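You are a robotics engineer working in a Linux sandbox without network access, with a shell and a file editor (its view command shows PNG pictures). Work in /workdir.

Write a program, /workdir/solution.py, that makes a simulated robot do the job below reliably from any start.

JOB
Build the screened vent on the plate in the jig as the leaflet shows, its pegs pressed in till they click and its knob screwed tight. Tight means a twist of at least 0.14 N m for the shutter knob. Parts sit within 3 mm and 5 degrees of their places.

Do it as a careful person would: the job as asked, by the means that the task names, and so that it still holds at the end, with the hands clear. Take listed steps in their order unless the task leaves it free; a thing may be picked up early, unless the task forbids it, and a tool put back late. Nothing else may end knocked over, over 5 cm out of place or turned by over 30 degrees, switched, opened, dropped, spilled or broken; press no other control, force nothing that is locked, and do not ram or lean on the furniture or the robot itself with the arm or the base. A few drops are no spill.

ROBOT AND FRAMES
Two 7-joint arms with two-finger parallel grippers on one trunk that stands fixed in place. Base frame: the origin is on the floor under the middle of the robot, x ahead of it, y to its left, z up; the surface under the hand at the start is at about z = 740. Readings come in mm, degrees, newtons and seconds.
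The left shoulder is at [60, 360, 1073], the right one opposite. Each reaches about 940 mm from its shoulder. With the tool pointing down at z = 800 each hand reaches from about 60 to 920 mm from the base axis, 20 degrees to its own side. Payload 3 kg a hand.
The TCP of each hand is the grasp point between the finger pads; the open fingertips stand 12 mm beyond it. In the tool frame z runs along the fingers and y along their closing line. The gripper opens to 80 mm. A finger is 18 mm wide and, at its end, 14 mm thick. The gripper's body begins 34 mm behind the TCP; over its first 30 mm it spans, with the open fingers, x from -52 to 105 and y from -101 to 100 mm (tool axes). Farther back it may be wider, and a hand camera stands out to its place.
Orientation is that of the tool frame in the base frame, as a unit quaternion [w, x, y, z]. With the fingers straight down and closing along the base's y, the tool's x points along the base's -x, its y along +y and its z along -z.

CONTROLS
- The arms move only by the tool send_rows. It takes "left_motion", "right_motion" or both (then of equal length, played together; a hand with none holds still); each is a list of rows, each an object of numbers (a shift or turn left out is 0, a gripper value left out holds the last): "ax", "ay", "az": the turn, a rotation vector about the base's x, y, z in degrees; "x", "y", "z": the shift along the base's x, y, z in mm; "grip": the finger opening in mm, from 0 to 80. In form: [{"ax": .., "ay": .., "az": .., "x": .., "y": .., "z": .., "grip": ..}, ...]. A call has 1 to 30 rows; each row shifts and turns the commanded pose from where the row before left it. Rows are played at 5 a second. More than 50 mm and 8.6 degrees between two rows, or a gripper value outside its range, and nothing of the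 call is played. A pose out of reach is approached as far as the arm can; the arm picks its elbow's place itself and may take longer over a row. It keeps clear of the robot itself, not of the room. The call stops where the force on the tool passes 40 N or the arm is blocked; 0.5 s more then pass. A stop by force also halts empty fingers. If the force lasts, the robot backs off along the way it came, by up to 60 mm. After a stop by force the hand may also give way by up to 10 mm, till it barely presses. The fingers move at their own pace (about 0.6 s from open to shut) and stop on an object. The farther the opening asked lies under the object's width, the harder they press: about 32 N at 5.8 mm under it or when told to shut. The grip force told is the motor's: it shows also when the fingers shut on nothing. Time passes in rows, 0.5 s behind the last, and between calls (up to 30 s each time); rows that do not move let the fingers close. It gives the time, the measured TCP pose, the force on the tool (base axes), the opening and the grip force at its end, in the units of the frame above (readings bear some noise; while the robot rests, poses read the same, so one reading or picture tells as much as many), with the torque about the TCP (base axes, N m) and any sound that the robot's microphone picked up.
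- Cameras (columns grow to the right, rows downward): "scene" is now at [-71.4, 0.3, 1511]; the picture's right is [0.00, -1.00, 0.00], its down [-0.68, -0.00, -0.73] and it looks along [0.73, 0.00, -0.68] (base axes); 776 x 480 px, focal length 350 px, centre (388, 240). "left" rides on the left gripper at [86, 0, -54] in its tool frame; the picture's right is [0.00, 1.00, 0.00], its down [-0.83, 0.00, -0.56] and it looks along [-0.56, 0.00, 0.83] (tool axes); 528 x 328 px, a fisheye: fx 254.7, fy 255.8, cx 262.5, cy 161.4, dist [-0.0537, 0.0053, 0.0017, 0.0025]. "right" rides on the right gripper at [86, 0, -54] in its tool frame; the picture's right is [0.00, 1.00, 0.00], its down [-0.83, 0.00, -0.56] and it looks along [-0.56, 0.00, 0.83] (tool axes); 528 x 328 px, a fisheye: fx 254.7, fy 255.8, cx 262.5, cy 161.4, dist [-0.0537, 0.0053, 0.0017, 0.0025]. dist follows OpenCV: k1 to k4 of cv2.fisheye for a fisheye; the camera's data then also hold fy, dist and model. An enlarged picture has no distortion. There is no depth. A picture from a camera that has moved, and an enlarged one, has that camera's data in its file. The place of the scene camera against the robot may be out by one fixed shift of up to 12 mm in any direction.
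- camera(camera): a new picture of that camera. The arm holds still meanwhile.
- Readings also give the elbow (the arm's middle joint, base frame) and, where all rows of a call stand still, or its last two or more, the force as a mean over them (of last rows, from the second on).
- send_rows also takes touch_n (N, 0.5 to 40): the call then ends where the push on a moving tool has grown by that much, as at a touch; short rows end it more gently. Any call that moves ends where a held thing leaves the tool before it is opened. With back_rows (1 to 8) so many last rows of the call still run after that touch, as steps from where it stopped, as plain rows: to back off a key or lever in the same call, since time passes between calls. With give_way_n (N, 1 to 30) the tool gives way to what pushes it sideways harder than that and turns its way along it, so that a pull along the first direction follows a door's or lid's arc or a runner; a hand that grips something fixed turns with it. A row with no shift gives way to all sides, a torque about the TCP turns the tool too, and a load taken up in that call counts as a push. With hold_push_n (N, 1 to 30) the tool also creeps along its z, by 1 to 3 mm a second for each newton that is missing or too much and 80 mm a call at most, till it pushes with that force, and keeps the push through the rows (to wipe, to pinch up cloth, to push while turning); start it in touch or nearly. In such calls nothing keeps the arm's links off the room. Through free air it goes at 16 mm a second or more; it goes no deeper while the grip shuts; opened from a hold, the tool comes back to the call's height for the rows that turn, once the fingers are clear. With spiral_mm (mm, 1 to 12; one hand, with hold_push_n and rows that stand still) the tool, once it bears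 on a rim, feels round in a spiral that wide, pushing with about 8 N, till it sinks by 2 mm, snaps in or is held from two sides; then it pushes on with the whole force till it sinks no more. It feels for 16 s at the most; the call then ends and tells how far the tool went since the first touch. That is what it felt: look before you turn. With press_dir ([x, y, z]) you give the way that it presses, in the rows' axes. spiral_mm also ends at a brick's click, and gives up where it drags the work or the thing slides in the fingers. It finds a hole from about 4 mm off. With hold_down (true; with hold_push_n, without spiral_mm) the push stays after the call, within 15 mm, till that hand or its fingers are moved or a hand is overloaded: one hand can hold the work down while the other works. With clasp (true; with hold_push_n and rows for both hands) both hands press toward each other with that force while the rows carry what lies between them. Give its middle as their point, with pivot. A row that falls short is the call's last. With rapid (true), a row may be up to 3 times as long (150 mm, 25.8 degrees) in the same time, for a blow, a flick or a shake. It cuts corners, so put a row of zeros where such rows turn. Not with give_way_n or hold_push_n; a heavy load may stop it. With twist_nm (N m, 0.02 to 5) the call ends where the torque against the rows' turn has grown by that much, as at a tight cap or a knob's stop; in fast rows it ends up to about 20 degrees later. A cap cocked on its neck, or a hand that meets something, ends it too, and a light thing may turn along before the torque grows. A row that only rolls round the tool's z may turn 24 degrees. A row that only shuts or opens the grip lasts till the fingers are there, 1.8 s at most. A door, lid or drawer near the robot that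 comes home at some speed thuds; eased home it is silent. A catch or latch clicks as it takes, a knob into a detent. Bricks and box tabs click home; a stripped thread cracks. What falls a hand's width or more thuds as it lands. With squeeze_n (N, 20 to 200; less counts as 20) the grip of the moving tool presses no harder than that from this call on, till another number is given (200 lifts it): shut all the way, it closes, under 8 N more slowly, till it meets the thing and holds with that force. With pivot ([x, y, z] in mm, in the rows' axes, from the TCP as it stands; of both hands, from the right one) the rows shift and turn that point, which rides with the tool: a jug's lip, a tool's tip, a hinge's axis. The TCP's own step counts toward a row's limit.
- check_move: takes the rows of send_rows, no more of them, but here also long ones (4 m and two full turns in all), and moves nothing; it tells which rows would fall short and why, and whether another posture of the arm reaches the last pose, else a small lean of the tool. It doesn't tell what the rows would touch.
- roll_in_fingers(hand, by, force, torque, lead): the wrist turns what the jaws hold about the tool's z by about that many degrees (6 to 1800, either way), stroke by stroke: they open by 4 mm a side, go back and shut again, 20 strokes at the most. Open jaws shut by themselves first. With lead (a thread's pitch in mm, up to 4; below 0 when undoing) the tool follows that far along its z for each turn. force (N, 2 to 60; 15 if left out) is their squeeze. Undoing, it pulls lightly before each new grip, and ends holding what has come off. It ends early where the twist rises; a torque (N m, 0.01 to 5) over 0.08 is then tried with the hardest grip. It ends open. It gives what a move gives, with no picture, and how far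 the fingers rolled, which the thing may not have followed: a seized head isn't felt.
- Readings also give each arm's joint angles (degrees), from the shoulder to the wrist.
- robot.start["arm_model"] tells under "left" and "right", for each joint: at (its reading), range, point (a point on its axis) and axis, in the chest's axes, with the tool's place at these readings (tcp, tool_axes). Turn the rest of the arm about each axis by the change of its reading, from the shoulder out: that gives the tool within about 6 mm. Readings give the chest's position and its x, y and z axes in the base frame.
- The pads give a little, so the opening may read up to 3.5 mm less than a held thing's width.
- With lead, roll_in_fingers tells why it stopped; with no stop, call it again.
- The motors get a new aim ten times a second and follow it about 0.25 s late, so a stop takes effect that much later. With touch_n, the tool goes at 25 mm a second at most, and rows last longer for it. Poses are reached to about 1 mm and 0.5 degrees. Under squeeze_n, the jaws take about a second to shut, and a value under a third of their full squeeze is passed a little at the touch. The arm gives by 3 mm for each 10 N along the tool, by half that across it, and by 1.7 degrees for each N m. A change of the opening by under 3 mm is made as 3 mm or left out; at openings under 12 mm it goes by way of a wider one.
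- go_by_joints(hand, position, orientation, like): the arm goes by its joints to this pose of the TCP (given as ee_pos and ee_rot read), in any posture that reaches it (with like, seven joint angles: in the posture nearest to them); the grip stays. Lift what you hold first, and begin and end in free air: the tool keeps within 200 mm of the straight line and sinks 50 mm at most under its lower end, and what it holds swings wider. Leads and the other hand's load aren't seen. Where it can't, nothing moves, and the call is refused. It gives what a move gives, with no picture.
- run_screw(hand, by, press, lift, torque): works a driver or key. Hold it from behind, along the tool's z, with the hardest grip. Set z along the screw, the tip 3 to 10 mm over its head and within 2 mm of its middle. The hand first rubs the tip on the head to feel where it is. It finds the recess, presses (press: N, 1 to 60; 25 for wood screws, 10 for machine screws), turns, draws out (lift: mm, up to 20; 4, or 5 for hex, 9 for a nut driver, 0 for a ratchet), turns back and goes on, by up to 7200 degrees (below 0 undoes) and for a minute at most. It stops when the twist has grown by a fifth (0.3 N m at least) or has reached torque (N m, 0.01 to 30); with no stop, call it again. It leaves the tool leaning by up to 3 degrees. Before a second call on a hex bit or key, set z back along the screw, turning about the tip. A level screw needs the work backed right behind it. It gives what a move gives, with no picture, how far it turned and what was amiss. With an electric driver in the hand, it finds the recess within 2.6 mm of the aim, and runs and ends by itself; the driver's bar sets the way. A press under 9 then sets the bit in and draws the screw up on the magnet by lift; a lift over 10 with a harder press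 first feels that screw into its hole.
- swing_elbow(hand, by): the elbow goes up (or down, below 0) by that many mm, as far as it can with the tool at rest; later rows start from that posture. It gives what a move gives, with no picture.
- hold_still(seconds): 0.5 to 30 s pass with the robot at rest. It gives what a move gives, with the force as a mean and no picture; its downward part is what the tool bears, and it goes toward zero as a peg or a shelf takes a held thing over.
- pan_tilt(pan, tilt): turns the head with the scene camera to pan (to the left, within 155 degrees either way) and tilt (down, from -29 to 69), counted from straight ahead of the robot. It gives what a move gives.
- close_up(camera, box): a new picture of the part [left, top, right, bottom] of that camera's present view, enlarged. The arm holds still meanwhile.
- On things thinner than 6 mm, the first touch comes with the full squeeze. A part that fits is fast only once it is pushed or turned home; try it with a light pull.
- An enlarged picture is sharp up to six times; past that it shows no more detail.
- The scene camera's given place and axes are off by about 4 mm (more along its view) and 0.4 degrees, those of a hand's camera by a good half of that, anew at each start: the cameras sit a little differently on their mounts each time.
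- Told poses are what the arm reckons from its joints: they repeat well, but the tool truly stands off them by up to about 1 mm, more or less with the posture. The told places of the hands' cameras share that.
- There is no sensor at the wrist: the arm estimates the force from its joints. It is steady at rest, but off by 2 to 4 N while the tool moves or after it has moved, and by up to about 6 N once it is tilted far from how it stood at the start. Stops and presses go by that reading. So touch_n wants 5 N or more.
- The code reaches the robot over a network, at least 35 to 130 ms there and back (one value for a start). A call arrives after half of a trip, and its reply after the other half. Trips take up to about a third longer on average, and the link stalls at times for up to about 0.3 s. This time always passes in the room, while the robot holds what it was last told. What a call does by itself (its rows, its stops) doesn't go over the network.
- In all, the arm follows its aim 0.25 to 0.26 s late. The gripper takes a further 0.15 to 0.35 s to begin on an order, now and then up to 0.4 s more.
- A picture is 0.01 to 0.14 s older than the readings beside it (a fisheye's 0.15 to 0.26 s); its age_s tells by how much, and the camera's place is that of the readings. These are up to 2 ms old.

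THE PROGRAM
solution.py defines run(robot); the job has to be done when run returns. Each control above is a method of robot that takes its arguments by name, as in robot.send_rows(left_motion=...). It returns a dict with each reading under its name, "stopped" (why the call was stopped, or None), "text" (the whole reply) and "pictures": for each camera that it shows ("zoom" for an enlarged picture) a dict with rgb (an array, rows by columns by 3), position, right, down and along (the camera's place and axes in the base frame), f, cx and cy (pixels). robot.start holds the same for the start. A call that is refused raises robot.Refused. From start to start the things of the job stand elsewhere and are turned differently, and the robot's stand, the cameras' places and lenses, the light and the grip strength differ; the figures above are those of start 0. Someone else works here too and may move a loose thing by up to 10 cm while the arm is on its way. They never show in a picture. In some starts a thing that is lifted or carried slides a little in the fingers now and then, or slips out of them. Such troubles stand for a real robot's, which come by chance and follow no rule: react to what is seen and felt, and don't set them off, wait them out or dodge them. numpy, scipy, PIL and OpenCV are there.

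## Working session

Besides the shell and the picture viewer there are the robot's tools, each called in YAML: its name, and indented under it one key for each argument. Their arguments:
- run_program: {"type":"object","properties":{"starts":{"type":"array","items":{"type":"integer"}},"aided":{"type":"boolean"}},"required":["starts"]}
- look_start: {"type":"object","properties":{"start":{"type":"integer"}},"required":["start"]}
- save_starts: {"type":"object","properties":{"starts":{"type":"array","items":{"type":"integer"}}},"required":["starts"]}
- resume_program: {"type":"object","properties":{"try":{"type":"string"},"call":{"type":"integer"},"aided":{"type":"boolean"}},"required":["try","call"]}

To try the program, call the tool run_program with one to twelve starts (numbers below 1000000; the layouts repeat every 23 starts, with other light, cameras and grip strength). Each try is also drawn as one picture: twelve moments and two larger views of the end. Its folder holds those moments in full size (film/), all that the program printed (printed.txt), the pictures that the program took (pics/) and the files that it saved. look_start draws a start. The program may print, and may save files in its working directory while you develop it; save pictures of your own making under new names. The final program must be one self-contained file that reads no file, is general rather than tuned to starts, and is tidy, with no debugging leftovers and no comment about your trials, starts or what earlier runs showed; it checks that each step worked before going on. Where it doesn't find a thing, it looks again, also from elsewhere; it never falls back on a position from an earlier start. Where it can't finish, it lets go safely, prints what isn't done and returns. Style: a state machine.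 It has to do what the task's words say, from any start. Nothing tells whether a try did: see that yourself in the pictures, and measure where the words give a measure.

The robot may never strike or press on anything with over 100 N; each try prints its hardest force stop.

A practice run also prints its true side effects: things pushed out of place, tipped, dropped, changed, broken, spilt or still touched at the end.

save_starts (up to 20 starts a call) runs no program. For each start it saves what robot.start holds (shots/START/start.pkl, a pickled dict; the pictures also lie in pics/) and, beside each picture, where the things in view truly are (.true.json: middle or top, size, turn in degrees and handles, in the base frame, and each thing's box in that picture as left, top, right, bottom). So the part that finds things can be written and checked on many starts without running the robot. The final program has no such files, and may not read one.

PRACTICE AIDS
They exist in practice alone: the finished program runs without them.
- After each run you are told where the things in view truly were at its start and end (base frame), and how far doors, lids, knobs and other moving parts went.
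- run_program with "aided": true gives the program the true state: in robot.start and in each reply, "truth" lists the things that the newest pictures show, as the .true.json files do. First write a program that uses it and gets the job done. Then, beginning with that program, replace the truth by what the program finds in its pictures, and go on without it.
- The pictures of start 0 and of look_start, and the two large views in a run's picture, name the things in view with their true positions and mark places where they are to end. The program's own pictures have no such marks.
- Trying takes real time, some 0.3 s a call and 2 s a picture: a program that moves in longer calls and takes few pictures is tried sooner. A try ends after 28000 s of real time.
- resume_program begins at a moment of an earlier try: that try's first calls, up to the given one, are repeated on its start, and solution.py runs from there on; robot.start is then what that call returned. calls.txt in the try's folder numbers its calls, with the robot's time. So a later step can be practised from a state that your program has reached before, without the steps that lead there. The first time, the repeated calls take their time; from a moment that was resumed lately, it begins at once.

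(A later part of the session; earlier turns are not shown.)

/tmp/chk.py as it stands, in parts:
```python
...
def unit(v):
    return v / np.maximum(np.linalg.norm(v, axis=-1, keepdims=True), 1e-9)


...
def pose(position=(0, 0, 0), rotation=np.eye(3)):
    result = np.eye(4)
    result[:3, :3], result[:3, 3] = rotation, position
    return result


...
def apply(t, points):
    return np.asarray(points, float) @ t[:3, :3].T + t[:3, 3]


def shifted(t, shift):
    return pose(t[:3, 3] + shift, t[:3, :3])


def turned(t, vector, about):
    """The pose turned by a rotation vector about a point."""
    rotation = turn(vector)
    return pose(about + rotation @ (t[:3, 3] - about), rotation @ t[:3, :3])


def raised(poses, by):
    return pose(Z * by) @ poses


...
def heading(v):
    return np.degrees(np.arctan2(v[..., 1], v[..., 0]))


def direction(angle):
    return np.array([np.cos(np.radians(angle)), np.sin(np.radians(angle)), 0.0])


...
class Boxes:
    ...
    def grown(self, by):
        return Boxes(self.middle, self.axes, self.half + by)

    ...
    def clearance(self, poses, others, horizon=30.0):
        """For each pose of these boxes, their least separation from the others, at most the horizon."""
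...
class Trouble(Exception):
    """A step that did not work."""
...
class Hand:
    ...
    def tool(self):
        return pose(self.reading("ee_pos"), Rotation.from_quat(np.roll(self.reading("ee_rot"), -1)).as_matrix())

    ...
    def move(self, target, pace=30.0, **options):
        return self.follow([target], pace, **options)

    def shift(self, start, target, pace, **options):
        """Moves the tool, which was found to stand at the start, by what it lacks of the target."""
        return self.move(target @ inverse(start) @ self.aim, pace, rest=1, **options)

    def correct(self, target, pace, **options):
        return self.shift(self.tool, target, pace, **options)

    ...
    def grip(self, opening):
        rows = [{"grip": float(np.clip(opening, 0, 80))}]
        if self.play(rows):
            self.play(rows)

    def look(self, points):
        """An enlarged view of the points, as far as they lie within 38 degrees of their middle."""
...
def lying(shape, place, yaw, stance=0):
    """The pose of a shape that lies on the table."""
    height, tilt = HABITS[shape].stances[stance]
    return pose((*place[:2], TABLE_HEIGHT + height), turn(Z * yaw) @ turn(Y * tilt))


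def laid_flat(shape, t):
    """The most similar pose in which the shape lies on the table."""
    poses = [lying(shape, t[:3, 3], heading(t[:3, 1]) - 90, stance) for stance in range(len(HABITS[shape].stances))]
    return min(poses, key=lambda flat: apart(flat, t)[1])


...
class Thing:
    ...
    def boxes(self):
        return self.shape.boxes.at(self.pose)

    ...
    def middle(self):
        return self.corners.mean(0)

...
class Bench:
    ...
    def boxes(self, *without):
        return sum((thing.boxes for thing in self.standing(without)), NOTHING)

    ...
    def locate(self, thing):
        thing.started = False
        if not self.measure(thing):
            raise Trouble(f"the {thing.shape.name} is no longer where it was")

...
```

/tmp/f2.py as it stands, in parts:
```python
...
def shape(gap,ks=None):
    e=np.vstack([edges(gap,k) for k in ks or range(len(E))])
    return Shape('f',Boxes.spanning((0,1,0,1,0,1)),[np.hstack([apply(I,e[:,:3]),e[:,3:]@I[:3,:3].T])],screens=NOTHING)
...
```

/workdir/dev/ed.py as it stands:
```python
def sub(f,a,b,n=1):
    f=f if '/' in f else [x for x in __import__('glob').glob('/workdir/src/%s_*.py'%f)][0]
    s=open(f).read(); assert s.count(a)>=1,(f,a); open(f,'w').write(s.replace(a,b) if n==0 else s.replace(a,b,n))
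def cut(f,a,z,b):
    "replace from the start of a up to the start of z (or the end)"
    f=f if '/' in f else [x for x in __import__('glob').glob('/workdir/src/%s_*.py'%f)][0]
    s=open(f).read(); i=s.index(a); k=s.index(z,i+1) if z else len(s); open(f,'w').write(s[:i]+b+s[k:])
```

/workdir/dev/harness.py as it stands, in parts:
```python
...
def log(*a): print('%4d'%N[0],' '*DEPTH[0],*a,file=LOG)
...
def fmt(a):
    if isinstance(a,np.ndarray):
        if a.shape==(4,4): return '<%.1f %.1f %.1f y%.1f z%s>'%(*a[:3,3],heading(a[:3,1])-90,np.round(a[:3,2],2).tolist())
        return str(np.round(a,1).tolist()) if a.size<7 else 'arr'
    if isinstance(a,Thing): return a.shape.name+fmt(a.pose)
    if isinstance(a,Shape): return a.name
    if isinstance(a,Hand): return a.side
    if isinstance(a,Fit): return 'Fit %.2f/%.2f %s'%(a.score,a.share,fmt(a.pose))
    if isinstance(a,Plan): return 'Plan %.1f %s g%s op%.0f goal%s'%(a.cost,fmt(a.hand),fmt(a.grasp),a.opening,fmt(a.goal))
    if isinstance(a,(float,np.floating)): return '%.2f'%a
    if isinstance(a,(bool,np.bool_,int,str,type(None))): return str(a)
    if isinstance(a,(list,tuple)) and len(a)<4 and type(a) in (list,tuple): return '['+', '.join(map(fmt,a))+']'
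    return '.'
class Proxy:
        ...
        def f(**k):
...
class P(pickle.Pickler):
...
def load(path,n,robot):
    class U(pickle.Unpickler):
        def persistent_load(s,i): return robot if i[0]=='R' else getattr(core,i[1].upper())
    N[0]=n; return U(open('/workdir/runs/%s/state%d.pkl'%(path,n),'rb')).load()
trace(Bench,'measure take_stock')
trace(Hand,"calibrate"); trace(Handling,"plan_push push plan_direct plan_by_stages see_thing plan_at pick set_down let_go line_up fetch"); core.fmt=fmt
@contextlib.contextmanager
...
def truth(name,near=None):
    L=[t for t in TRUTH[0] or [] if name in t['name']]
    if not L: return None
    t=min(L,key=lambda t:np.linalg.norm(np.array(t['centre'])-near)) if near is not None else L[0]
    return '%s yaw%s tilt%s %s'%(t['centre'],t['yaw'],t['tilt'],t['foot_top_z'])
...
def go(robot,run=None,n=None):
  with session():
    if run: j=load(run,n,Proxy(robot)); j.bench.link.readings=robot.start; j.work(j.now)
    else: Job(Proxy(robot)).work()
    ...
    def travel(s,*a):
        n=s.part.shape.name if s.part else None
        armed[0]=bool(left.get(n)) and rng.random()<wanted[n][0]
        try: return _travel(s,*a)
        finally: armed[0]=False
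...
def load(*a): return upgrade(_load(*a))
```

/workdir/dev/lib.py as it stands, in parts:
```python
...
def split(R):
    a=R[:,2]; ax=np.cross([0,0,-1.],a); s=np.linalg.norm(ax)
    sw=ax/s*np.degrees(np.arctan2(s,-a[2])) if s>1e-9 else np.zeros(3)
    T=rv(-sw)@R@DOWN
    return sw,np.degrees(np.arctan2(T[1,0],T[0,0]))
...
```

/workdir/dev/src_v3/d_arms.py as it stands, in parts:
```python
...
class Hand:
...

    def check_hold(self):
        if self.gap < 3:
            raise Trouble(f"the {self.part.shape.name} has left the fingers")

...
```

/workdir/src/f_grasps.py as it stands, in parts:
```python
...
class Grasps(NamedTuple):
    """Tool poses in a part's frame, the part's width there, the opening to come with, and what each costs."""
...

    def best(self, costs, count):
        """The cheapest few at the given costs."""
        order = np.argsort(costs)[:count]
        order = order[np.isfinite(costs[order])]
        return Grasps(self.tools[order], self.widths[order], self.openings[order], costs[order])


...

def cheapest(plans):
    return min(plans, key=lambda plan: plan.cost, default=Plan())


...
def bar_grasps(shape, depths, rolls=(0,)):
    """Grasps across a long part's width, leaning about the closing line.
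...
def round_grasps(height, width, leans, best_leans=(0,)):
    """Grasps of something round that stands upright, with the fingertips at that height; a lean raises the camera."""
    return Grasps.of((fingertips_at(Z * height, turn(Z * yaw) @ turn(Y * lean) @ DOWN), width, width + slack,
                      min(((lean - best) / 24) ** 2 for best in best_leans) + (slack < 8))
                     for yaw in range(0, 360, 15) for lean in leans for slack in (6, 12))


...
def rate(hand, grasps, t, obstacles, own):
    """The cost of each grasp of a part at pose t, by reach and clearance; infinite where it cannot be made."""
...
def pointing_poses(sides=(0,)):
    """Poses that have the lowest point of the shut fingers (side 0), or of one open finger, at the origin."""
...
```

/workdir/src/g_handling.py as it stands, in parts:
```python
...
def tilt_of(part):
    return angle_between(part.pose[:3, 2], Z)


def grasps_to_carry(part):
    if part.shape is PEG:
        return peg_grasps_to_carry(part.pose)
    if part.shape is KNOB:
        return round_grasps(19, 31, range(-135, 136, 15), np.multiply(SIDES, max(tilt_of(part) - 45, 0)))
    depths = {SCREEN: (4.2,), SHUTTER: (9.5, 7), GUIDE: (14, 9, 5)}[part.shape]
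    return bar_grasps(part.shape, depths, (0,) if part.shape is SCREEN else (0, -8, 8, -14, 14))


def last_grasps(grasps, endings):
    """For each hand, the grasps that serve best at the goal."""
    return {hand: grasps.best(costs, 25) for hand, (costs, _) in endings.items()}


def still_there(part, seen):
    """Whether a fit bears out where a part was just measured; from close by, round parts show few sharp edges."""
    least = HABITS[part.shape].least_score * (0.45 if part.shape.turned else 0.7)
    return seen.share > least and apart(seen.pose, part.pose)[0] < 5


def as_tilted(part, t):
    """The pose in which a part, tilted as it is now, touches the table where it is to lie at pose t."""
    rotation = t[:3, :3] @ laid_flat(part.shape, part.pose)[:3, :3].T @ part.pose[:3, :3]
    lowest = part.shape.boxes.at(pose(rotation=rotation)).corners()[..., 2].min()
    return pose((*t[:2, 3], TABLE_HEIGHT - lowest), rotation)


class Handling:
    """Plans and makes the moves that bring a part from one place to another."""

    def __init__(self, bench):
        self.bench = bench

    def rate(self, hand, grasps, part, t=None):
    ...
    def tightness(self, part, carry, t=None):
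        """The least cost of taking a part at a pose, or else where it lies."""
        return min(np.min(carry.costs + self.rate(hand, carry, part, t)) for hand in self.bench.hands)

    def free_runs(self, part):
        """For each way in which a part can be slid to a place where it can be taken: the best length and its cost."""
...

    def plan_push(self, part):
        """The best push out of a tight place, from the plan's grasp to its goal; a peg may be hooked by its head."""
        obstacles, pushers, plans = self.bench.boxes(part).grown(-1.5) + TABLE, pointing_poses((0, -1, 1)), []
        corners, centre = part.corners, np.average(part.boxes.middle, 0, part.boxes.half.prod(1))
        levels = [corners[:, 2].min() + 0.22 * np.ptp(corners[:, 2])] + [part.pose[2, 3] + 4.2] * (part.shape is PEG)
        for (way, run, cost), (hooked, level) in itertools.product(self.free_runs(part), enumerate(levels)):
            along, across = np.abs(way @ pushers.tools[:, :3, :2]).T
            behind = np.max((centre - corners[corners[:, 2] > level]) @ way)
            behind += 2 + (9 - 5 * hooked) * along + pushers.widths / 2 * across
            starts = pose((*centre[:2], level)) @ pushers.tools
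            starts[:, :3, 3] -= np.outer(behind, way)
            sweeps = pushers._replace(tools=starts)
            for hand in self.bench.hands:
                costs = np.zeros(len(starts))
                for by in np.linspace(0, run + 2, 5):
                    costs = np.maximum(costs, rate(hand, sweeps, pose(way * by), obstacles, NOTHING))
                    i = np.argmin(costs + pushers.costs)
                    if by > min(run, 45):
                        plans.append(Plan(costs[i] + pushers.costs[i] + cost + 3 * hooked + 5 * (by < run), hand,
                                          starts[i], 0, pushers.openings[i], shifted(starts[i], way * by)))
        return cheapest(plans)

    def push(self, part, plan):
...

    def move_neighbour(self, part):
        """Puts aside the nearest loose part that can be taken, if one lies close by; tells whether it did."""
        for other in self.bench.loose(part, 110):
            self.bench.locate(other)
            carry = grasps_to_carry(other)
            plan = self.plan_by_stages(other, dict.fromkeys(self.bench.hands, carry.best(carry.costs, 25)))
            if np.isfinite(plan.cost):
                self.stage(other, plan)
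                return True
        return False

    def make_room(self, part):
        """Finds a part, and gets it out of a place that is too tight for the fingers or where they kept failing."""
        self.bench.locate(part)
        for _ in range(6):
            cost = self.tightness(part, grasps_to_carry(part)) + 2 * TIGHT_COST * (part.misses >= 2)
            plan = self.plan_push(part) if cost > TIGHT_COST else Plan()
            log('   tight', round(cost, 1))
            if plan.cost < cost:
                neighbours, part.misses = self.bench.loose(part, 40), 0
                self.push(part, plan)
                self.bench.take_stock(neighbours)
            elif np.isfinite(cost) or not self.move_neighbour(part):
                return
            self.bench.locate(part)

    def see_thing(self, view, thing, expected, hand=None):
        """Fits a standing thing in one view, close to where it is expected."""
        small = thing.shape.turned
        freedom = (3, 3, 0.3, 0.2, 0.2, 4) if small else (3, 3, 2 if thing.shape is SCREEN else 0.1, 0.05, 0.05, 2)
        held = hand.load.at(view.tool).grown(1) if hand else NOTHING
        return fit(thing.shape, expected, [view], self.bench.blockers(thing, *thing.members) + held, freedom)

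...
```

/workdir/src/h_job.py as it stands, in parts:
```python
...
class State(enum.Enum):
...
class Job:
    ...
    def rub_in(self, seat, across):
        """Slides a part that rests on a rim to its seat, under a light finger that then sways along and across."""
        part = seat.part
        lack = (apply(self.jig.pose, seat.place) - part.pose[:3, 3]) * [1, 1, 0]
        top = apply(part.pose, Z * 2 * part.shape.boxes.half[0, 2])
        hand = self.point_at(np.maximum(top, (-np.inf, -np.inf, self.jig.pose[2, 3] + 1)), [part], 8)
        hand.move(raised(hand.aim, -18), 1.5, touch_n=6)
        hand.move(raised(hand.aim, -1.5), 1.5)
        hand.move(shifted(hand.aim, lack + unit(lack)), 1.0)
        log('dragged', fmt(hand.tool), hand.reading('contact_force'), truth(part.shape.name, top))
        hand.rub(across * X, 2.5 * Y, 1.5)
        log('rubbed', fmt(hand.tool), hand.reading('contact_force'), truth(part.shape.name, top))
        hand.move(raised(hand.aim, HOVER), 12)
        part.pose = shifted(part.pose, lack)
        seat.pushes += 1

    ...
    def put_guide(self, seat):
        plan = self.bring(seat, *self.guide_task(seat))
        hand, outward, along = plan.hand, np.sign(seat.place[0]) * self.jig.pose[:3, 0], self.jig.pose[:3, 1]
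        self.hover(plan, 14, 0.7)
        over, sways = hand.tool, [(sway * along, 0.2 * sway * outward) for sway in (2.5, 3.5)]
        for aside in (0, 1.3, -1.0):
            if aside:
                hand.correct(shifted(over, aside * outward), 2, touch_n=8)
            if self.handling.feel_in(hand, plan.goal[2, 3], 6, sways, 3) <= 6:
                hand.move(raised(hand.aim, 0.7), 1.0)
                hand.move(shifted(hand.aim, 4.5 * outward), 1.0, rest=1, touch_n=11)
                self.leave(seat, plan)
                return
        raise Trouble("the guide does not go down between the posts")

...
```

```bash
cd /tmp/w && cat > mc.py <<'E'
import sys,time; sys.path.insert(0,'/workdir/dev')
from harness import *
half=int(sys.argv[1]); names=sys.argv[2].split(','); n=int(sys.argv[3])
for line_ in open('layouts.txt').read().split('\n')[half::2]:
    if not line_: continue
    k,run,c=line_.split(); j=load(run,int(c),None); H=j.handling; B=j.bench; rng=np.random.default_rng(int(k))
    B.things=[t for t in B.things if not t.missing]
    out=[]
    for p in B.things:
        if p.shape.name not in names: continue
        P=p.pose.copy(); res=collections.Counter(); bad=[]
        others=[t for t in B.things if t is not p]
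        for t in others:
            if t.shape is SCREEN and p.shape is not SCREEN: t.missing=True
        tries=0
        while sum(res.values())<n and tries<400:
            tries+=1
            t=turned(shifted(laid_flat(p.shape,P),direction(rng.uniform(0,360))*rng.uniform(60,100)),Z*rng.uniform(-15,15),P[:3,3])
            if p.shape.boxes.clearance(t,B.boxes(p),10)[0]<8: continue
            p.pose=t
            if min(np.linalg.norm(p.middle-h.shoulder) for h in B.hands)>960: continue
            cost=H.tightness(p,grasps_to_carry(p))
            if np.isfinite(cost): res['g']+=1
            elif np.isfinite(H.plan_push(p).cost): res['p']+=1
            else: res['X']+=1; bad.append((*p.middle[:2].round().astype(int).tolist(),round(heading(t[:3,0]))%180,round(min(np.linalg.norm(p.middle-h.shoulder) for h in B.hands))))
        p.pose=P
        for t in others: t.missing=False
        out.append('%s(%d,%d,y%d) %s %s'%(p.shape.name,*p.middle[:2],heading(P[:3,0])%180,dict(res),bad or ''))
    print(k,' | '.join(out),flush=True)
E
(timeout 560 python mc.py 0 shutter,guide 12 > mc0.txt 2>&1 &) ; timeout 560 python mc.py 1 shutter,guide 12 > mc1.txt 2>&1; sleep 5; cat mc0.txt mc1.txt | sort -n
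```

```text
0 shutter(725,309,y121) {'g': 12}  | guide(844,-378,y127) {'g': 12}  | guide(777,-210,y175) {'g': 12} 
1 shutter(801,298,y170) {'g': 12}  | guide(769,-346,y2) {'g': 12}  | guide(743,-237,y172) {'g': 12} 
2 shutter(758,426,y116) {'g': 12}  | guide(852,-236,y1) {'g': 12}  | guide(765,-151,y13) {'g': 12} 
3 shutter(896,292,y121) {'g': 6, 'X': 6} [(952, 342, 122, 948), (956, 356, 115, 952), (934, 378, 110, 931), (950, 349, 122, 947), (938, 360, 118, 935), (961, 293, 122, 959)] | guide(798,-226,y179) {'g': 12}  | guide(741,-373,y135) {'g': 12} 
4 shutter(790,493,y134) {'g': 8}  | guide(800,-134,y11) {'g': 12}  | guide(700,-37,y8) {'g': 12} 
5 shutter(794,331,y161) {'g': 12}  | guide(860,-323,y3) {'g': 12}  | guide(748,-208,y170) {'g': 12} 
6 shutter(838,412,y85) {'X': 10, 'g': 1, 'p': 1} [(934, 433, 95, 935), (898, 361, 87, 898), (909, 413, 97, 909), (917, 463, 95, 921), (898, 448, 84, 902), (915, 363, 87, 914), (928, 386, 72, 926), (906, 468, 95, 912), (905, 413, 99, 906), (919, 425, 97, 919)] | guide(639,-136,y172) {'g': 12}  | guide(726,-288,y154) {'g': 12} 
7 shutter(788,320,y143) {'g': 12}  | guide(820,-232,y1) {'g': 12}  | guide(825,-409,y35) {'g': 12} 
8 shutter(810,299,y130) {'g': 12}  | guide(771,-217,y175) {'g': 12}  | guide(897,-300,y172) {'g': 12} 
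9 shutter(774,229,y147) {'g': 3}  | guide(833,-247,y2) {'g': 12}  | guide(696,-377,y154) {'g': 12} 
10 shutter(698,371,y87) {'g': 12}  | guide(849,-136,y177) {'g': 12}  | guide(813,-229,y165) {'g': 12} 
11 shutter(743,274,y33) {'g': 12}  | guide(881,-407,y14) {'g': 12}  | guide(794,-276,y166) {'g': 12} 
12 shutter(831,336,y64) {'g': 9, 'X': 1, 'p': 2} [(928, 322, 76, 926)] | guide(884,-401,y89) {'g': 7, 'X': 5} [(941, -448, 91, 942), (954, -369, 100, 951), (952, -394, 75, 949), (920, -325, 83, 920), (918, -494, 78, 927)] | guide(783,-212,y178) {'g': 12} 
13 shutter(848,352,y47) {'g': 11, 'p': 1}  | guide(740,-335,y179) {'g': 12}  | guide(703,-231,y178) {'g': 12} 
14 shutter(794,361,y91) {'g': 11, 'p': 1}  | guide(602,-239,y79) {'g': 12}  | guide(768,-341,y178) {'g': 12} 
15 shutter(769,284,y168) {'g': 12}  | guide(805,-261,y4) {'g': 12}  | guide(736,-389,y33) {'g': 12} 
16 shutter(792,268,y21) {'g': 12}  | guide(630,-240,y103) {'g': 12}  | guide(826,-411,y148) {'g': 12} 
17 shutter(674,340,y97) {'g': 12}  | guide(807,-300,y28) {'g': 12}  | guide(742,-124,y0) {'g': 12} 
19 shutter(841,357,y44) {'g': 12}  | guide(732,-381,y20) {'g': 12}  | guide(796,-228,y172) {'g': 12} 
21 shutter(778,243,y165) {'g': 12}  | guide(799,-326,y0) {'g': 12}  | guide(939,-426,y160) {'g': 12} 
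```

```bash
cd /workdir && cat dev/ed.py; cat dev/stub; grep -h -A3 "slide lack" runs/046_start11[23]/log.txt | head -20 | cut -c1-200; cat /tmp/w/mc0.txt | tail -3; tail -2 /tmp/w/mc1.txt; pgrep -f mc.py
```

```text
def sub(f,a,b,n=1):
    f=f if '/' in f else [x for x in __import__('glob').glob('/workdir/src/%s_*.py'%f)][0]
    s=open(f).read(); assert s.count(a)>=1,(f,a); open(f,'w').write(s.replace(a,b) if n==0 else s.replace(a,b,n))
def cut(f,a,z,b):
    "replace from the start of a up to the start of z (or the end)"
    f=f if '/' in f else [x for x in __import__('glob').glob('/workdir/src/%s_*.py'%f)][0]
    s=open(f).read(); i=s.index(a); k=s.index(z,i+1) if z else len(s); open(f,'w').write(s[:i]+b+s[k:])
#!/bin/bash
# stub ["'RUN',N"]
printf "import sys; sys.path.insert(0,'/workdir/dev')\nfrom harness import *\ndef run(robot): go(robot${1:+,$1})\n" > /workdir/solution.py
 230  slide lack -0.0 [808.0, -130.0, 779.0] yaw90.0 tilt0 [768.0, 790.0]
 231    > send_rows right 11 {'touch_n': 8} [811.9, -130.2, 793.6] F [0.1, 0.0, -0.1] T [-0.23, 0.31, -0.1] gap 4.3 stopped in row 9 (right hand): the force on the tool changed by as much as was asked
 233  fetch guide<876.5 -348.7 740.0 y34.1 z[0.0, -0.0, 1.0]> [[<771.5 -131.2 768.0 y-269.8 z[0.0, 0.0, 1.0]>, 0.00]]
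 233   measure guide<876.5 -348.7 740.0 y34.1 z[0.0, -0.0, 1.0]>
--
 288  slide lack 0.3 [811.0, -130.0, 779.0] yaw90.0 tilt0 [768.0, 790.0]
 289    > send_rows right 7 {'touch_n': 8} [811.7, -130.2, 794.0] F [0.2, -0.8, -0.6] T [0.06, 0.16, 0.08] gap 4.3 stopped in row 5 (right hand): the force on the tool changed by as much as was asked;
 291  fetch guide<480.0 55.0 740.0 y90.0 z[0.0, 0.0, 1.0]> [[<771.5 -131.2 768.0 y-269.8 z[0.0, 0.0, 1.0]>, 0.00]]
 291   measure guide<480.0 55.0 740.0 y90.0 z[0.0, 0.0, 1.0]>
--
 310  slide lack 0.3 [809.0, -130.0, 779.0] yaw-90.0 tilt0 [768.0, 790.0]
 311    > send_rows right 9 {'touch_n': 8} [812.0, -131.7, 794.0] F [-0.9, -0.4, 0.8] T [-0.07, -0.17, 0.13] gap 4.3 stopped in row 6 (right hand): the force on the tool changed by as much as was aske
 313  fetch guide<799.4 -325.9 739.7 y0.3 z[0.01, -0.03, 1.0]> [[<771.7 -131.4 768.0 y-269.8 z[0.0, 0.0, 1.0]>, 0.00]]
 313   measure guide<799.4 -325.9 739.7 y0.3 z[0.01, -0.03, 1.0]>
18 shutter(878,408,y6) {'g': 12}  | guide(844,-188,y176) {'g': 12}  | guide(790,-118,y1) {'g': 12} 
20 shutter(859,235,y65) {'g': 8, 'X': 3, 'p': 1} [(934, 300, 71, 933), (930, 225, 64, 938), (928, 260, 66, 931)] | guide(559,-331,y64) {'g': 12}  | guide(876,-348,y34) {'g': 12} 
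22 shutter(839,365,y53) {'g': 11, 'X': 1} [(936, 371, 59, 933)] | guide(807,-269,y13) {'g': 12}  | guide(801,-170,y0) {'g': 12} 
19 shutter(841,357,y44) {'g': 12}  | guide(732,-381,y20) {'g': 12}  | guide(796,-228,y172) {'g': 12} 
21 shutter(778,243,y165) {'g': 12}  | guide(799,-326,y0) {'g': 12}  | guide(939,-426,y160) {'g': 12} 
```

```bash
cd /workdir && cat src/a_geometry.py | sed -n 1,180p
```

```text
"""Builds the screened vent on the plate in the jig: screen, shutter, two guides, four pegs, knob.

Things are found by fitting their edges in enlarged pictures. Grasps are chosen by reach and clearance.
Lengths are in mm and angles in degrees; a pose is a 4 x 4 matrix.
"""
import collections
import contextlib
import enum
import itertools
from typing import NamedTuple

import cv2
import numpy as np
from scipy import fft, ndimage
from scipy.spatial.transform import Rotation

# ---------------------------------------------------------------- geometry

X, Y, Z = np.eye(3)


def unit(v):
    return v / np.maximum(np.linalg.norm(v, axis=-1, keepdims=True), 1e-9)


def turn(vector):
    return Rotation.from_rotvec(np.asarray(vector, float), degrees=True).as_matrix()


def turn_vector(rotation):
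    return Rotation.from_matrix(rotation).as_rotvec(degrees=True)


def pose(position=(0, 0, 0), rotation=np.eye(3)):
    result = np.eye(4)
    result[:3, :3], result[:3, 3] = rotation, position
    return result


def inverse(t):
    return pose(-t[:3, :3].T @ t[:3, 3], t[:3, :3].T)


def apply(t, points):
    return np.asarray(points, float) @ t[:3, :3].T + t[:3, 3]


def shifted(t, shift):
    return pose(t[:3, 3] + shift, t[:3, :3])


def turned(t, vector, about):
    """The pose turned by a rotation vector about a point."""
    rotation = turn(vector)
    return pose(about + rotation @ (t[:3, 3] - about), rotation @ t[:3, :3])


def raised(poses, by):
    return pose(Z * by) @ poses


def dot(a, b):
    return np.sum(a * b, -1, keepdims=True)


def heading(v):
    return np.degrees(np.arctan2(v[..., 1], v[..., 0]))


def direction(angle):
    return np.array([np.cos(np.radians(angle)), np.sin(np.radians(angle)), 0.0])


def wrap(angle):
    return (angle + 180) % 360 - 180


def angle_between(a, b):
    return np.degrees(np.arccos(np.clip(unit(a) @ unit(b), -1, 1)))


def least_turn(a, b):
    """The smallest rotation vector that brings direction a to direction b."""
    return unit(np.cross(a, b)) * angle_between(a, b)


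def between(a, b, shares, spin=0):
    """Poses on the way from a to b: a turn about the vertical (spin adds whole turns) and a tilt, side by side."""
    z, w = Rotation.from_matrix(b[:3, :3] @ a[:3, :3].T).as_quat()[2:]
    yaw = wrap(2 * np.degrees(np.arctan2(z, w))) + 360 * spin
    tilt = turn_vector(turn(-Z * yaw) @ b[:3, :3] @ a[:3, :3].T)
    shares = np.reshape(shares, (-1, 1))
    poses = np.tile(np.eye(4), (len(shares), 1, 1))
    poses[:, :3, :3] = turn(shares * Z * yaw) @ turn(shares * tilt) @ a[:3, :3]
    poses[:, :3, 3] = a[:3, 3] + shares * (b[:3, 3] - a[:3, 3])
    return poses


def steps(poses):
    """The shifts and rotation vectors from each pose to the next."""
    poses = np.asarray(poses)
    return np.diff(poses[:, :3, 3], axis=0), turn_vector(poses[1:, :3, :3] @ poses[:-1, :3, :3].transpose(0, 2, 1))


def apart(a, b):
    """Distance and angle between two poses."""
    return tuple(float(np.linalg.norm(step)) for step in steps([a, b]))


class Boxes:
    """Oriented boxes: middles, axes (as columns) and half sizes."""

    def __init__(self, middle, axes, half):
        self.middle, self.axes, self.half = middle, axes, half

    @classmethod
    def spanning(cls, *spans):
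        """Upright boxes, each given as (x0, x1, y0, y1, z0, z1)."""
        spans = np.array(spans, float).reshape(-1, 3, 2)
        return cls(spans.mean(2), np.tile(np.eye(3), (len(spans), 1, 1)), np.abs(np.diff(spans)[..., 0]) / 2)

    def __len__(self):
        return len(self.middle)

    def __getitem__(self, which):
        return Boxes(self.middle[which], self.axes[which], self.half[which])

    def __add__(self, other):
        return Boxes(*(np.concatenate(pair) for pair in
                       ((self.middle, other.middle), (self.axes, other.axes), (self.half, other.half))))

    def at(self, t):
        return Boxes(apply(t, self.middle), t[:3, :3] @ self.axes, self.half)

    def grown(self, by):
        return Boxes(self.middle, self.axes, self.half + by)

    def corners(self):
        signs = np.array(list(itertools.product((-1, 1), repeat=3)))
        return self.middle[:, None] + np.einsum("bij,bkj->bki", self.axes, signs * self.half[:, None])

    def local(self, points):
        return np.einsum("pbi,bij->pbj", np.reshape(points, (-1, 1, 3)) - self.middle, self.axes)

    def distance(self, points):
        """Distance of every point from every box."""
        return np.linalg.norm(np.maximum(np.abs(self.local(points)) - self.half, 0), axis=2)

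    def hide(self, points, eye):
        """Which of the points lie behind a box as seen from the eye."""
        start = self.local(points)
        way = self.local(eye) - start
        way[np.abs(way) < 1e-9] = 1e-9
        a, b = (-self.half - start) / way, (self.half - start) / way
        enter, leave = np.minimum(a, b).max(2), np.maximum(a, b).min(2)
        return ((enter < leave) & (leave > 0) & (enter < 1)).any(1)

    def clearance(self, poses, others, horizon=30.0):
        """For each pose of these boxes, their least separation from the others, at most the horizon."""
        poses = np.reshape(poses, (-1, 4, 4))
        middle = (np.einsum("kij,bj->kbi", poses[:, :3, :3], self.middle) + poses[:, None, :3, 3]).reshape(-1, 3)
        axes = (poses[:, None, :3, :3] @ self.axes).reshape(-1, 3, 3)
        half = np.tile(self.half, (len(poses), 1))
        extent = np.einsum("bij,bj->bi", np.abs(axes), half)
        other_extent = np.einsum("bij,bj->bi", np.abs(others.axes), others.half)
        rough = (np.abs(middle[:, None] - others.middle) - extent[:, None] - other_extent).max(2)
        mine, theirs = np.nonzero(rough < horizon)
        a, b = axes[mine].transpose(0, 2, 1), others.axes[theirs].transpose(0, 2, 1)
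        tests = unit(np.concatenate([a, b, np.cross(a[:, :, None], b[:, None]).reshape(-1, 9, 3)], 1))
        gap = (np.abs(tests @ (middle[mine] - others.middle[theirs])[..., None])
               - np.abs(tests @ axes[mine]) @ half[mine, :, None]
               - np.abs(tests @ others.axes[theirs]) @ others.half[theirs, :, None])[..., 0]
        gap[np.linalg.norm(tests, axis=2) < 0.5] = -np.inf
        least = np.full(len(poses), float(horizon))
        np.minimum.at(least, mine // len(self), gap.max(1))
        return least


NOTHING = Boxes.spanning()
```

```bash
cd /workdir && cat > /tmp/w/e1.py <<'E'
from ed import *
sub('f','''    def best(self, costs, count):''','''    def joined(self, other, extra):
        """These grasps and the other ones, which cost that much more."""
        return Grasps(*map(np.concatenate, zip(self, other._replace(costs=other.costs + extra))))

    def best(self, costs, count):''')
sub('f','''def cheapest(plans):''','''class Slide(NamedTuple):
    """From which pose a hand slides a part, with what opening and by what shift, and whether it bears on its top."""
    cost: float
    hand: Hand
    start: np.ndarray
    opening: float
    shift: np.ndarray
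    on_top: bool


def cheapest(plans):''')
cut('g','''    depths = {SCREEN''','''def last_grasps''','''    depths = {SCREEN: (4.2,), SHUTTER: (9.5, 7), GUIDE: (14, 9, 5)}[part.shape]
    grasps = bar_grasps(part.shape, depths, (0,) if part.shape is SCREEN else (0, -8, 8, -14, 14))
    by_stud = round_grasps(SHUTTER_THICK + 1.5, 6, range(-40, 41, 10))
    return grasps.joined(by_stud, TIGHT_COST) if part.shape is SHUTTER else grasps


def slide_starts(part, way, fingers):
    """Tool poses from which the fingers can slide a part one way, their costs, and whether they bear on its top.

    They push it from behind, or hook a peg by its head, or drag a flat part by a corner.
    """
    corners, centre = part.corners, np.average(part.boxes.middle, 0, part.boxes.half.prod(1))
    along, across = np.abs(way @ fingers.tools[:, :3, :2]).T
    levels = [corners[:, 2].min() + 0.22 * np.ptp(corners[:, 2])] + [part.pose[2, 3] + 4.2] * (part.shape is PEG)
    for hooked, level in enumerate(levels):
        behind = np.max((centre - corners[corners[:, 2] > level]) @ way)
        behind += 2 + (9 - 5 * hooked) * along + fingers.widths / 2 * across
        starts = pose((*centre[:2], level)) @ fingers.tools
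        starts[:, :3, 3] -= np.outer(behind, way)
        yield starts, fingers.costs + 3 * hooked, False
    if not part.shape.turned and tilt_of(part) < 2:
        x, y, z = part.shape.boxes.half[0]
        spots = apply(part.pose, [(a * (x - 12), b * (y - 9), 2 * z) for a in SIDES for b in SIDES])
        nearest = min(spots, key=lambda point: np.linalg.norm(np.abs(point) - SHOULDER))
        yield pose(nearest) @ fingers.tools, np.where(fingers.openings > 0, np.inf, fingers.costs + TIGHT_COST), True


''')
cut('g','''    def plan_push(self, part):''','''    def move_neighbour''','''    def plan_slide(self, part):
        """The best way to slide a part out of a tight or far place."""
        obstacles, fingers, slides = self.bench.boxes(part).grown(-1.5) + TABLE, pointing_poses((0, -1, 1)), []
        for (way, run, cost), hand in itertools.product(self.free_runs(part), self.bench.hands):
            for starts, extra, on_top in slide_starts(part, way, fingers):
                sweeps, costs = fingers._replace(tools=starts), np.zeros(len(starts))
                for by in np.linspace(0, run + 2, 5):
                    costs = np.maximum(costs, rate(hand, sweeps, pose(way * by), obstacles, NOTHING))
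                    i = np.argmin(costs + extra)
                    if by > min(run, 45):
                        slides.append(Slide(costs[i] + extra[i] + cost + 5 * (by < run), hand, starts[i],
                                            fingers.openings[i], way * by, on_top))
        return cheapest(slides)

    def slide(self, part, plan):
        hand = plan.hand
        self.bench.travel(hand, raised(plan.start, HOVER))
        view = hand.look(part.boxes.grown(8).corners())
        seen = self.see_thing(view, part, part.pose)
        if not still_there(part, seen):
            return
        hand.grip(plan.opening)
        start = shifted(plan.start, (seen.pose[:3, 3] - part.pose[:3, 3]) * [1, 1, 0])
        hand.shift(view.tool, raised(start, 12), 12, touch_n=12)
        if plan.on_top:
            hand.bear_down(22)
        elif hand.correct(start, 2, touch_n=8):
            raise Trouble(f"the fingers met something beside the {part.shape.name}")
        log('   sliding from', fmt(hand.tool), fmt(start), plan.on_top)
        hand.move(shifted(hand.aim, plan.shift), 3, touch_n=18 if plan.on_top else 9)
        part.pose = shifted(part.pose, (hand.tool[:3, 3] - start[:3, 3]) * [1, 1, 0])
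        hand.move(shifted(hand.aim, -2 * unit(plan.shift)), 2)
        hand.move(raised(hand.aim, HOVER), 12)

''')
sub('g','self.plan_push(part)','self.plan_slide(part)')
sub('g','self.push(part, plan)','self.slide(part, plan)')
sub('d','''    def check_hold(self):''','''    def bear_down(self, within):
        """Sets the fingers on what lies at most that far below them, firmly enough to drag it."""
        self.move(raised(self.aim, -within), 1.5, touch_n=6)
        self.move(raised(self.aim, -1.5), 1.5)

    def check_hold(self):''')
sub('h','''        hand.move(raised(hand.aim, -18), 1.5, touch_n=6)
        hand.move(raised(hand.aim, -1.5), 1.5)
''','''        hand.bear_down(18)
''')
sub('/workdir/dev/harness.py','plan_push push','plan_slide slide')
sub('/workdir/dev/harness.py',"    if isinstance(a,(float","    if isinstance(a,Slide): return 'Slide %.1f %s %s op%.0f %s top=%s'%(a.cost,fmt(a.hand),fmt(a.start),a.opening,fmt(a.shift),a.on_top)\n    if isinstance(a,(float")
E
PYTHONPATH=dev python /tmp/w/e1.py && cd /tmp/w && cat > t11.py <<'E'
import sys,time; sys.path.insert(0,'/workdir/dev')
from harness import *
L={int(l.split()[0]):l.split()[1:] for l in open('layouts.txt')}
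cases={3:('shutter',[(952, 342, 122), (956, 356, 115), (934, 378, 110), (950, 349, 122), (938, 360, 118), (961, 293, 122)]),
6:('shutter',[(934, 433, 95), (898, 361, 87), (909, 413, 97), (917, 463, 95), (898, 448, 84), (915, 363, 87), (928, 386, 72),(919,436,89)]),
12:('guide',[(941, -448, 91), (954, -369, 100), (952, -394, 75), (920, -325, 83), (918, -494, 78)]),
20:('shutter',[(934, 300, 71), (930, 225, 64), (928, 260, 66)]),22:('shutter',[(936,371,59)])}
for k,(n,cs) in cases.items():
    j=load(L[k][0],int(L[k][1]),None); H=j.handling; B=j.bench
    B.things=[t for t in B.things if not t.missing and t.shape is not SCREEN]
    p=min((t for t in B.things if t.shape.name==n),key=lambda t:np.linalg.norm(t.middle[:2]-cs[0][:2]))
    for x,y,yaw in cs:
        p.pose=lying(p.shape,(x,y),yaw); t0=time.time()
        c=H.tightness(p,grasps_to_carry(p)); s=H.plan_slide(p)
        print(k,n,x,y,yaw,'tight %.1f'%c,fmt(s),'%.0fs'%(time.time()-t0),flush=True)
E
python t11.py
```

```text
3 shutter 952 342 122 tight inf Slide 5.5 left <899.7 394.4 763.5 y0.0 z[0.34, 0.0, -0.94]> op0 [-71.0, 41.0, 0.0] top=True 1s
3 shutter 956 356 115 tight inf Slide 7.0 left <909.2 414.8 763.7 y-150.0 z[0.41, 0.23, -0.88]> op0 [-123.0, 71.0, 0.0] top=True 1s
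3 shutter 934 378 110 tight 8.8 Slide 4.9 left <893.7 440.4 763.5 y0.0 z[0.34, 0.0, -0.94]> op0 [-97.0, 56.0, 0.0] top=True 1s
3 shutter 950 349 122 tight inf Slide 5.2 left <897.7 401.4 763.5 y0.0 z[0.34, 0.0, -0.94]> op0 [-64.7, 17.3, 0.0] top=True 1s
3 shutter 938 360 118 tight 9.1 Slide 5.4 left <889.4 416.0 763.5 y0.0 z[0.34, 0.0, -0.94]> op0 [-71.0, 41.0, 0.0] top=True 1s
3 shutter 961 293 122 tight inf Slide 7.2 left <907.5 345.5 763.7 y-165.0 z[0.45, 0.12, -0.88]> op0 [-79.2, 79.2, 0.0] top=True 1s
6 shutter 934 433 95 tight 8.9 Slide 8.3 left <909.9 504.2 763.7 y15.0 z[0.48, 0.13, -0.87]> op0 [-100.4, 100.4, 0.0] top=True 0s
6 shutter 898 361 87 tight 6.7 Plan inf None gNone op0 goalNone 0s
6 shutter 909 413 97 tight 7.6 Plan inf None gNone op0 goalNone 0s
6 shutter 917 463 95 tight 7.6 Slide 6.3 left <907.0 388.7 763.5 y0.0 z[0.34, 0.0, -0.94]> op0 [-123.0, 71.0, 0.0] top=True 1s
6 shutter 898 448 84 tight 6.7 Plan inf None gNone op0 goalNone 0s
6 shutter 915 363 87 tight 7.6 Plan inf None gNone op0 goalNone 0s
6 shutter 928 386 72 tight 8.1 Plan inf None gNone op0 goalNone 0s
6 shutter 919 436 89 tight 7.6 Plan inf None gNone op0 goalNone 0s
12 guide 941 -448 91 tight inf Slide 7.3 right <929.9 -350.1 770.7 y-195.0 z[0.54, -0.14, -0.83]> op0 [-108.2, 29.0, 0.0] top=True 1s
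12 guide 954 -369 100 tight inf Slide 8.1 right <928.3 -274.0 770.7 y15.0 z[0.48, 0.13, -0.87]> op0 [-108.2, -29.0, 0.0] top=True 1s
12 guide 952 -394 75 tight inf Slide 6.8 right <918.1 -486.3 770.7 y0.0 z[0.5, 0.0, -0.87]> op0 [-112.0, 0.0, 0.0] top=True 1s
12 guide 920 -325 83 tight inf Slide 4.7 right <900.7 -421.2 770.5 y0.0 z[0.34, 0.0, -0.94]> op0 [-84.0, -48.5, 0.0] top=True 1s
12 guide 918 -494 78 tight inf Slide 5.7 right <889.3 -588.1 770.7 y-195.0 z[0.45, -0.12, -0.88]> op0 [-84.0, 48.5, 0.0] top=True 1s
20 shutter 934 300 71 tight 8.9 Slide 5.0 left <894.8 236.4 763.5 y-15.0 z[0.33, -0.09, -0.94]> op0 [-84.0, 48.5, 0.0] top=True 1s
20 shutter 930 225 64 tight 9.4 Plan inf None gNone op0 goalNone 0s
20 shutter 928 260 66 tight 8.8 Slide 4.9 left <883.4 200.2 763.5 y-15.0 z[0.33, -0.09, -0.94]> op0 [-79.2, 79.2, 0.0] top=True 1s
22 shutter 936 371 59 tight 8.9 Slide 7.8 left <884.6 317.7 763.5 y0.0 z[0.34, 0.0, -0.94]> op0 [-36.8, 137.2, 0.0] top=True 0s
```

```bash
cd /workdir && cat > solution.py <<'E'
import sys; sys.path.insert(0,'/workdir/dev')
from harness import *
def run(robot):
    Job.fit_near_guide=lambda j: State.DONE
    go(robot,'047_start121',162)
E
sed -n 160,166p runs/047_start121/calls.txt | cut -c1-120
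```

```text
160 331.1 s close_up
161 333.5 s send_rows
162 333.7 s close_up
163 337.0 s send_rows
164 337.1 s close_up
165 339.5 s send_rows
166 339.6 s close_up
```

resume_program:
  try: "047_start121"
  call: 162
  aided: true

```text
start 121: the program ran to its end; ended at 555 s after 109 calls; force stops 0; side effects: none; picture: runs/048_start121/film.png
truly, at the start (base frame, mm): insect screen middle [810.0, 288.0, 756.0], turned 0.0 degrees; slotted shutter middle [839.0, 412.0, 764.0], turned 86.0 degrees; rebated guide middle [641.0, -137.0, 749.0], turned 172.0 degrees; rebated guide middle [728.0, -289.0, 749.0], turned -25.0 degrees; headed peg middle [730.0, 223.0, 747.0], turned 104.0 degrees; headed peg middle [631.0, 160.0, 747.0], turned -169.0 degrees; headed peg middle [627.0, -24.0, 747.0], turned -101.0 degrees; headed peg middle [562.0, 19.0, 747.0], turned -63.0 degrees; shutter knob middle [878.0, -139.0, 758.0], turned -147.0 degrees; vent plate middle [810.0, 70.0, 760.0], turned -90.0 degrees
truly, at the end (base frame, mm): insect screen middle [810.0, 70.0, 765.0], turned -90.0 degrees; slotted shutter middle [808.0, 72.0, 779.0], turned -90.0 degrees; rebated guide middle [641.0, -137.0, 749.0], turned 172.0 degrees; rebated guide middle [850.0, 70.0, 777.0], turned -90.0 degrees; headed peg middle [465.0, 111.0, 747.0], turned 92.0 degrees; headed peg middle [631.0, 160.0, 747.0], turned -169.0 degrees; headed peg middle [627.0, -24.0, 747.0], turned -101.0 degrees; headed peg middle [562.0, 19.0, 747.0], turned -63.0 degrees; shutter knob middle [878.0, -139.0, 758.0], turned -147.0 degrees
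The vent is built.
```

```bash
cd /workdir && W=200 dev/lg 048_start121 | head -50; cat solution.py
```

```text
 162 STATE SHUTTER
 164 seen 1 Fit 0.67/0.68 <918.1 436.7 740.0 y89.2> [919.0, 436.0, 751.0] yaw89.0 tilt0 [740.0, 762.0]
 166 seen 2 Fit 0.66/0.68 <918.3 437.2 738.9 y89.1> [919.0, 436.0, 751.0] yaw89.0 tilt0 [740.0, 762.0]
 166 plan_slide shutter<918.0 437.5 740.0 y89.1>
 166 = Slide 9.2 left <900.5 364.8 763.5 y0.0 z[0.34, 0.0, -0.94]> op0 [-71.0, 123.0, 0.0] top=True 
 166 tight 7.6
 166 = plan_direct Plan inf left g<-75.9 0.0 15.6 y0.0 z[0.64, 0.0, -0.77]> op59 goal<808.2 71.8 768.0 y-90.1> 
 166 = plan_by_stages Plan 8.4 left g<-0.9 3.4 25.2 y-255.0 z[0.13, -0.48, -0.87]> op18 goal<480.0 220.0 740.0 y-240.0> 
 166 pick shutter<918.0 437.5 740.0 y89.1> Plan 8.4 left g<-0.9 3.4 25.2 y-255.0 z[0.13, -0.48, -0.87]> op18 goal<480.0 220.0 740.0 y-240.0>
 168 = see_thing Fit 0.62/0.62 <918.8 436.5 740.1 y89.3> 
 170 > left 6 {'touch_n': 12} [915.5, 435.2, 777.3] F [-1.8, -0.3, 3.5] T [0.07, -0.11, -0.08] gap 18.4 
 171 > left 8 {'touch_n': 9} [915.7, 435.8, 765.7] F [-2.3, -2.2, 3.9] T [0.22, -0.26, -0.08] gap 18.4 
 174 held Fit 0.64/0.65 <917.8 437.3 763.3 y89.3> moved <0.1 1.2 -1.7 y0.1 z[0.01, 0.0, 1.0]>
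 174 set_down Plan 8.4 left g<-0.9 3.4 25.2 y-255.0 z[0.13, -0.48, -0.87]> op18 goal<480.0 220.0 740.0 y-240.0>
 176 > left 7 {'touch_n': 12} [478.8, 217.3, 775.1] F [-3.6, 0.0, -0.2] T [-0.05, -0.56, -0.27] gap 4.6 
 177 > left 8 {'touch_n': 6} [478.6, 218.0, 767.8] F [-4.4, 0.7, -0.7] T [-0.19, -0.52, -0.33] gap 4.6 
 177 let_go left 22.00
 182 seen 1 Fit 0.73/0.75 <480.0 221.0 738.7 y-239.9> [481.0, 221.0, 751.0] yaw120.0 tilt0 [740.0, 762.0]
 184 seen 2 Fit 0.70/0.72 <479.9 220.9 738.6 y-240.0> [481.0, 221.0, 751.0] yaw120.0 tilt0 [740.0, 762.0]
 184 tight 0.0
 184 = plan_direct Plan 0.8 left g<-2.4 0.0 15.5 y-180.0 z[0.34, 0.0, -0.94]> op63 goal<808.2 71.8 768.0 y-90.1> 
 184 pick shutter<480.4 221.0 740.0 y-240.0> Plan 0.8 left g<-2.4 0.0 15.5 y-180.0 z[0.34, 0.0, -0.94]> op63 goal<808.2 71.8 768.0 y-90.1>
 186 = see_thing Fit 0.64/0.67 <480.9 220.5 739.6 y-240.0> 
 188 > left 6 {'touch_n': 12} [482.6, 218.7, 767.3] F [-1.2, 0.2, 1.9] T [-0.07, -0.45, -0.02] gap 62.7 
 189 > left 8 {'touch_n': 9} [482.2, 218.0, 755.0] F [-0.9, -0.7, 1.9] T [-0.03, -0.47, 0.08] gap 62.7 
 192 held Fit 0.72/0.73 <480.0 220.9 764.2 y-240.1 z[0.0, 0.01, 1.0]> moved <-0.0 -0.1 -0.1 y-0.3 z[0.01, -0.0, 1.0]>
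 194 held Fit 0.70/0.72 <807.9 70.3 792.8 y-90.4 z[0.01, -0.0, 1.0]> moved <0.0 -0.0 -0.1 y-0.0>
 194 = see_thing Fit 0.72/0.77 <810.1 71.3 768.0 y-0.1> 
 194 lack [ 0.9 1.1 -20.82] [ 1.41 1.24 21.27]
 195 > left 9 {'touch_n': 10} [809.1, 74.7, 787.6] F [-1.4, 0.8, 0.8] T [0.08, -0.39, -0.02] gap 53.0 
 196 held Fit 0.72/0.74 <808.6 72.1 772.0 y-89.9> moved <0.0 0.0 0.0 y0.0>
 196 = see_thing Fit 0.46/0.89 <810.1 71.3 768.0 y-0.1> 
 196 lack [ 0.32 -0.76 -0.04] [0.59 0.88 0.35]
 197 > left 4 {'touch_n': 10} [808.8, 73.4, 787.5] F [-2.0, 1.8, 0.1] T [-0.05, -0.43, -0.02] gap 53.0 
 198 held Fit 0.73/0.75 <808.5 70.8 771.9 y-89.9> moved <-0.0 0.0 -0.0 y-0.0>
 198 = see_thing Fit 0.46/0.90 <810.0 71.3 768.0 y-0.1> 
 198 lack [0.36 0.54 0.06] [0.61 0.62 0.31]
 199 > left 10 {'touch_n': 6} [810.0, 74.1, 783.1] F [-1.9, -0.9, 1.5] T [0.28, -0.37, -0.09] gap 53.0 stopped in row 8 (left hand): the force on the tool changed by as much as was asked; the commande
 199 height -0.6
 199 let_go left 63.00
 201 STATE SHUTTER
 208 holds Fit 0.69/0.70 <808.2 72.2 767.0 y-89.9> [1.4 1.4 0.3] plate [ 0.1 -0.9 -0.7] [809.0, 72.0, 779.0] yaw-90.0 tilt0 [768.0, 790.0]
 208 STATE CLEAR
 208 take_stock []
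 210 seen 1 Fit 0.50/0.53 <743.8 226.3 747.5 y11.8 z[0.97, 0.2, 0.14]> [730.0, 223.0, 747.0] yaw104.0 tilt82 [734.0, 759.0]
 212 seen 2 Fit 0.53/0.58 <744.0 226.5 748.2 y11.9 z[0.97, 0.2, 0.14]> [730.0, 223.0, 747.0] yaw104.0 tilt82 [734.0, 759.0]
 212 tight 2.2
 212 = plan_by_stages Plan 2.4 left g<-7.1 0.0 -14.0 y-90.0 z[0.99, 0.0, -0.14]> op52 goal<480.0 110.0 748.0 y0.0 z[0.99, 0.0, 0.14]> 
 212 pick peg<744.0 226.5 748.0 y11.9 z[0.97, 0.2, 0.14]> Plan 2.4 left g<-7.1 0.0 -14.0 y-90.0 z[0.99, 0.0, -0.14]> op52 goal<480.0 110.0 748.0 y0.0 z[0.99, 0.0, 0.14]>
 214 = see_thing Fit 0.56/0.65 <744.5 225.9 748.7 y12.0 z[0.97, 0.21, 0.14]> 
import sys; sys.path.insert(0,'/workdir/dev')
from harness import *
def run(robot):
    Job.fit_near_guide=lambda j: State.DONE
    go(robot,'047_start121',162)
```

```bash
cd /workdir && cat > /tmp/w/e2.py <<'E'
from ed import *
sub('h','''        for aside in (0, 1.3, -1.0):
            if aside:
                hand.correct(shifted(over, aside * outward), 2, touch_n=8)
''','''        for aside, ahead in ((0, 0), (0.4, 4), (0.4, -4), (1.3, 0), (-1, 0)):
            if aside:
                hand.correct(raised(hand.tool, over[2, 3] - hand.tool[2, 3]), 3)
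                hand.correct(shifted(over, aside * outward + ahead * along), 2, touch_n=8)
''')
E
PYTHONPATH=dev python /tmp/w/e2.py && cat > solution.py <<'E'
import sys; sys.path.insert(0,'/workdir/dev')
from harness import *
import core
def run(robot):
    s=1 if int(abs(robot.start['right_ee_pos'][0])*10)%2 else -1
    Job.hover=(lambda f: lambda j,plan,h,tol: f(j,plan._replace(goal=shifted(plan.goal,4.5*s*Y)) if plan.hand.part.shape is GUIDE else plan,h,tol))(Job.hover)
    Job.fit_pegs=lambda j: State.DONE
    done=set(); _mr=Handling.make_room; _ss=core.slide_starts
    def mr(H,part):
        if part.shape in (SHUTTER,GUIDE) and part not in done:
            done.add(part); H.bench.locate(part)
            core.slide_starts=lambda *a:[e for e in _ss(*a) if e[2]]
            plan=H.plan_slide(part); core.slide_starts=_ss
            if np.isfinite(plan.cost):
                log('BEFORE',truth(part.shape.name,part.middle)); H.slide(part,plan); log('EXPECT',fmt(part))
        _mr(H,part)
    Handling.make_room=mr
    go(robot)
E
```

```text
(no output)
```

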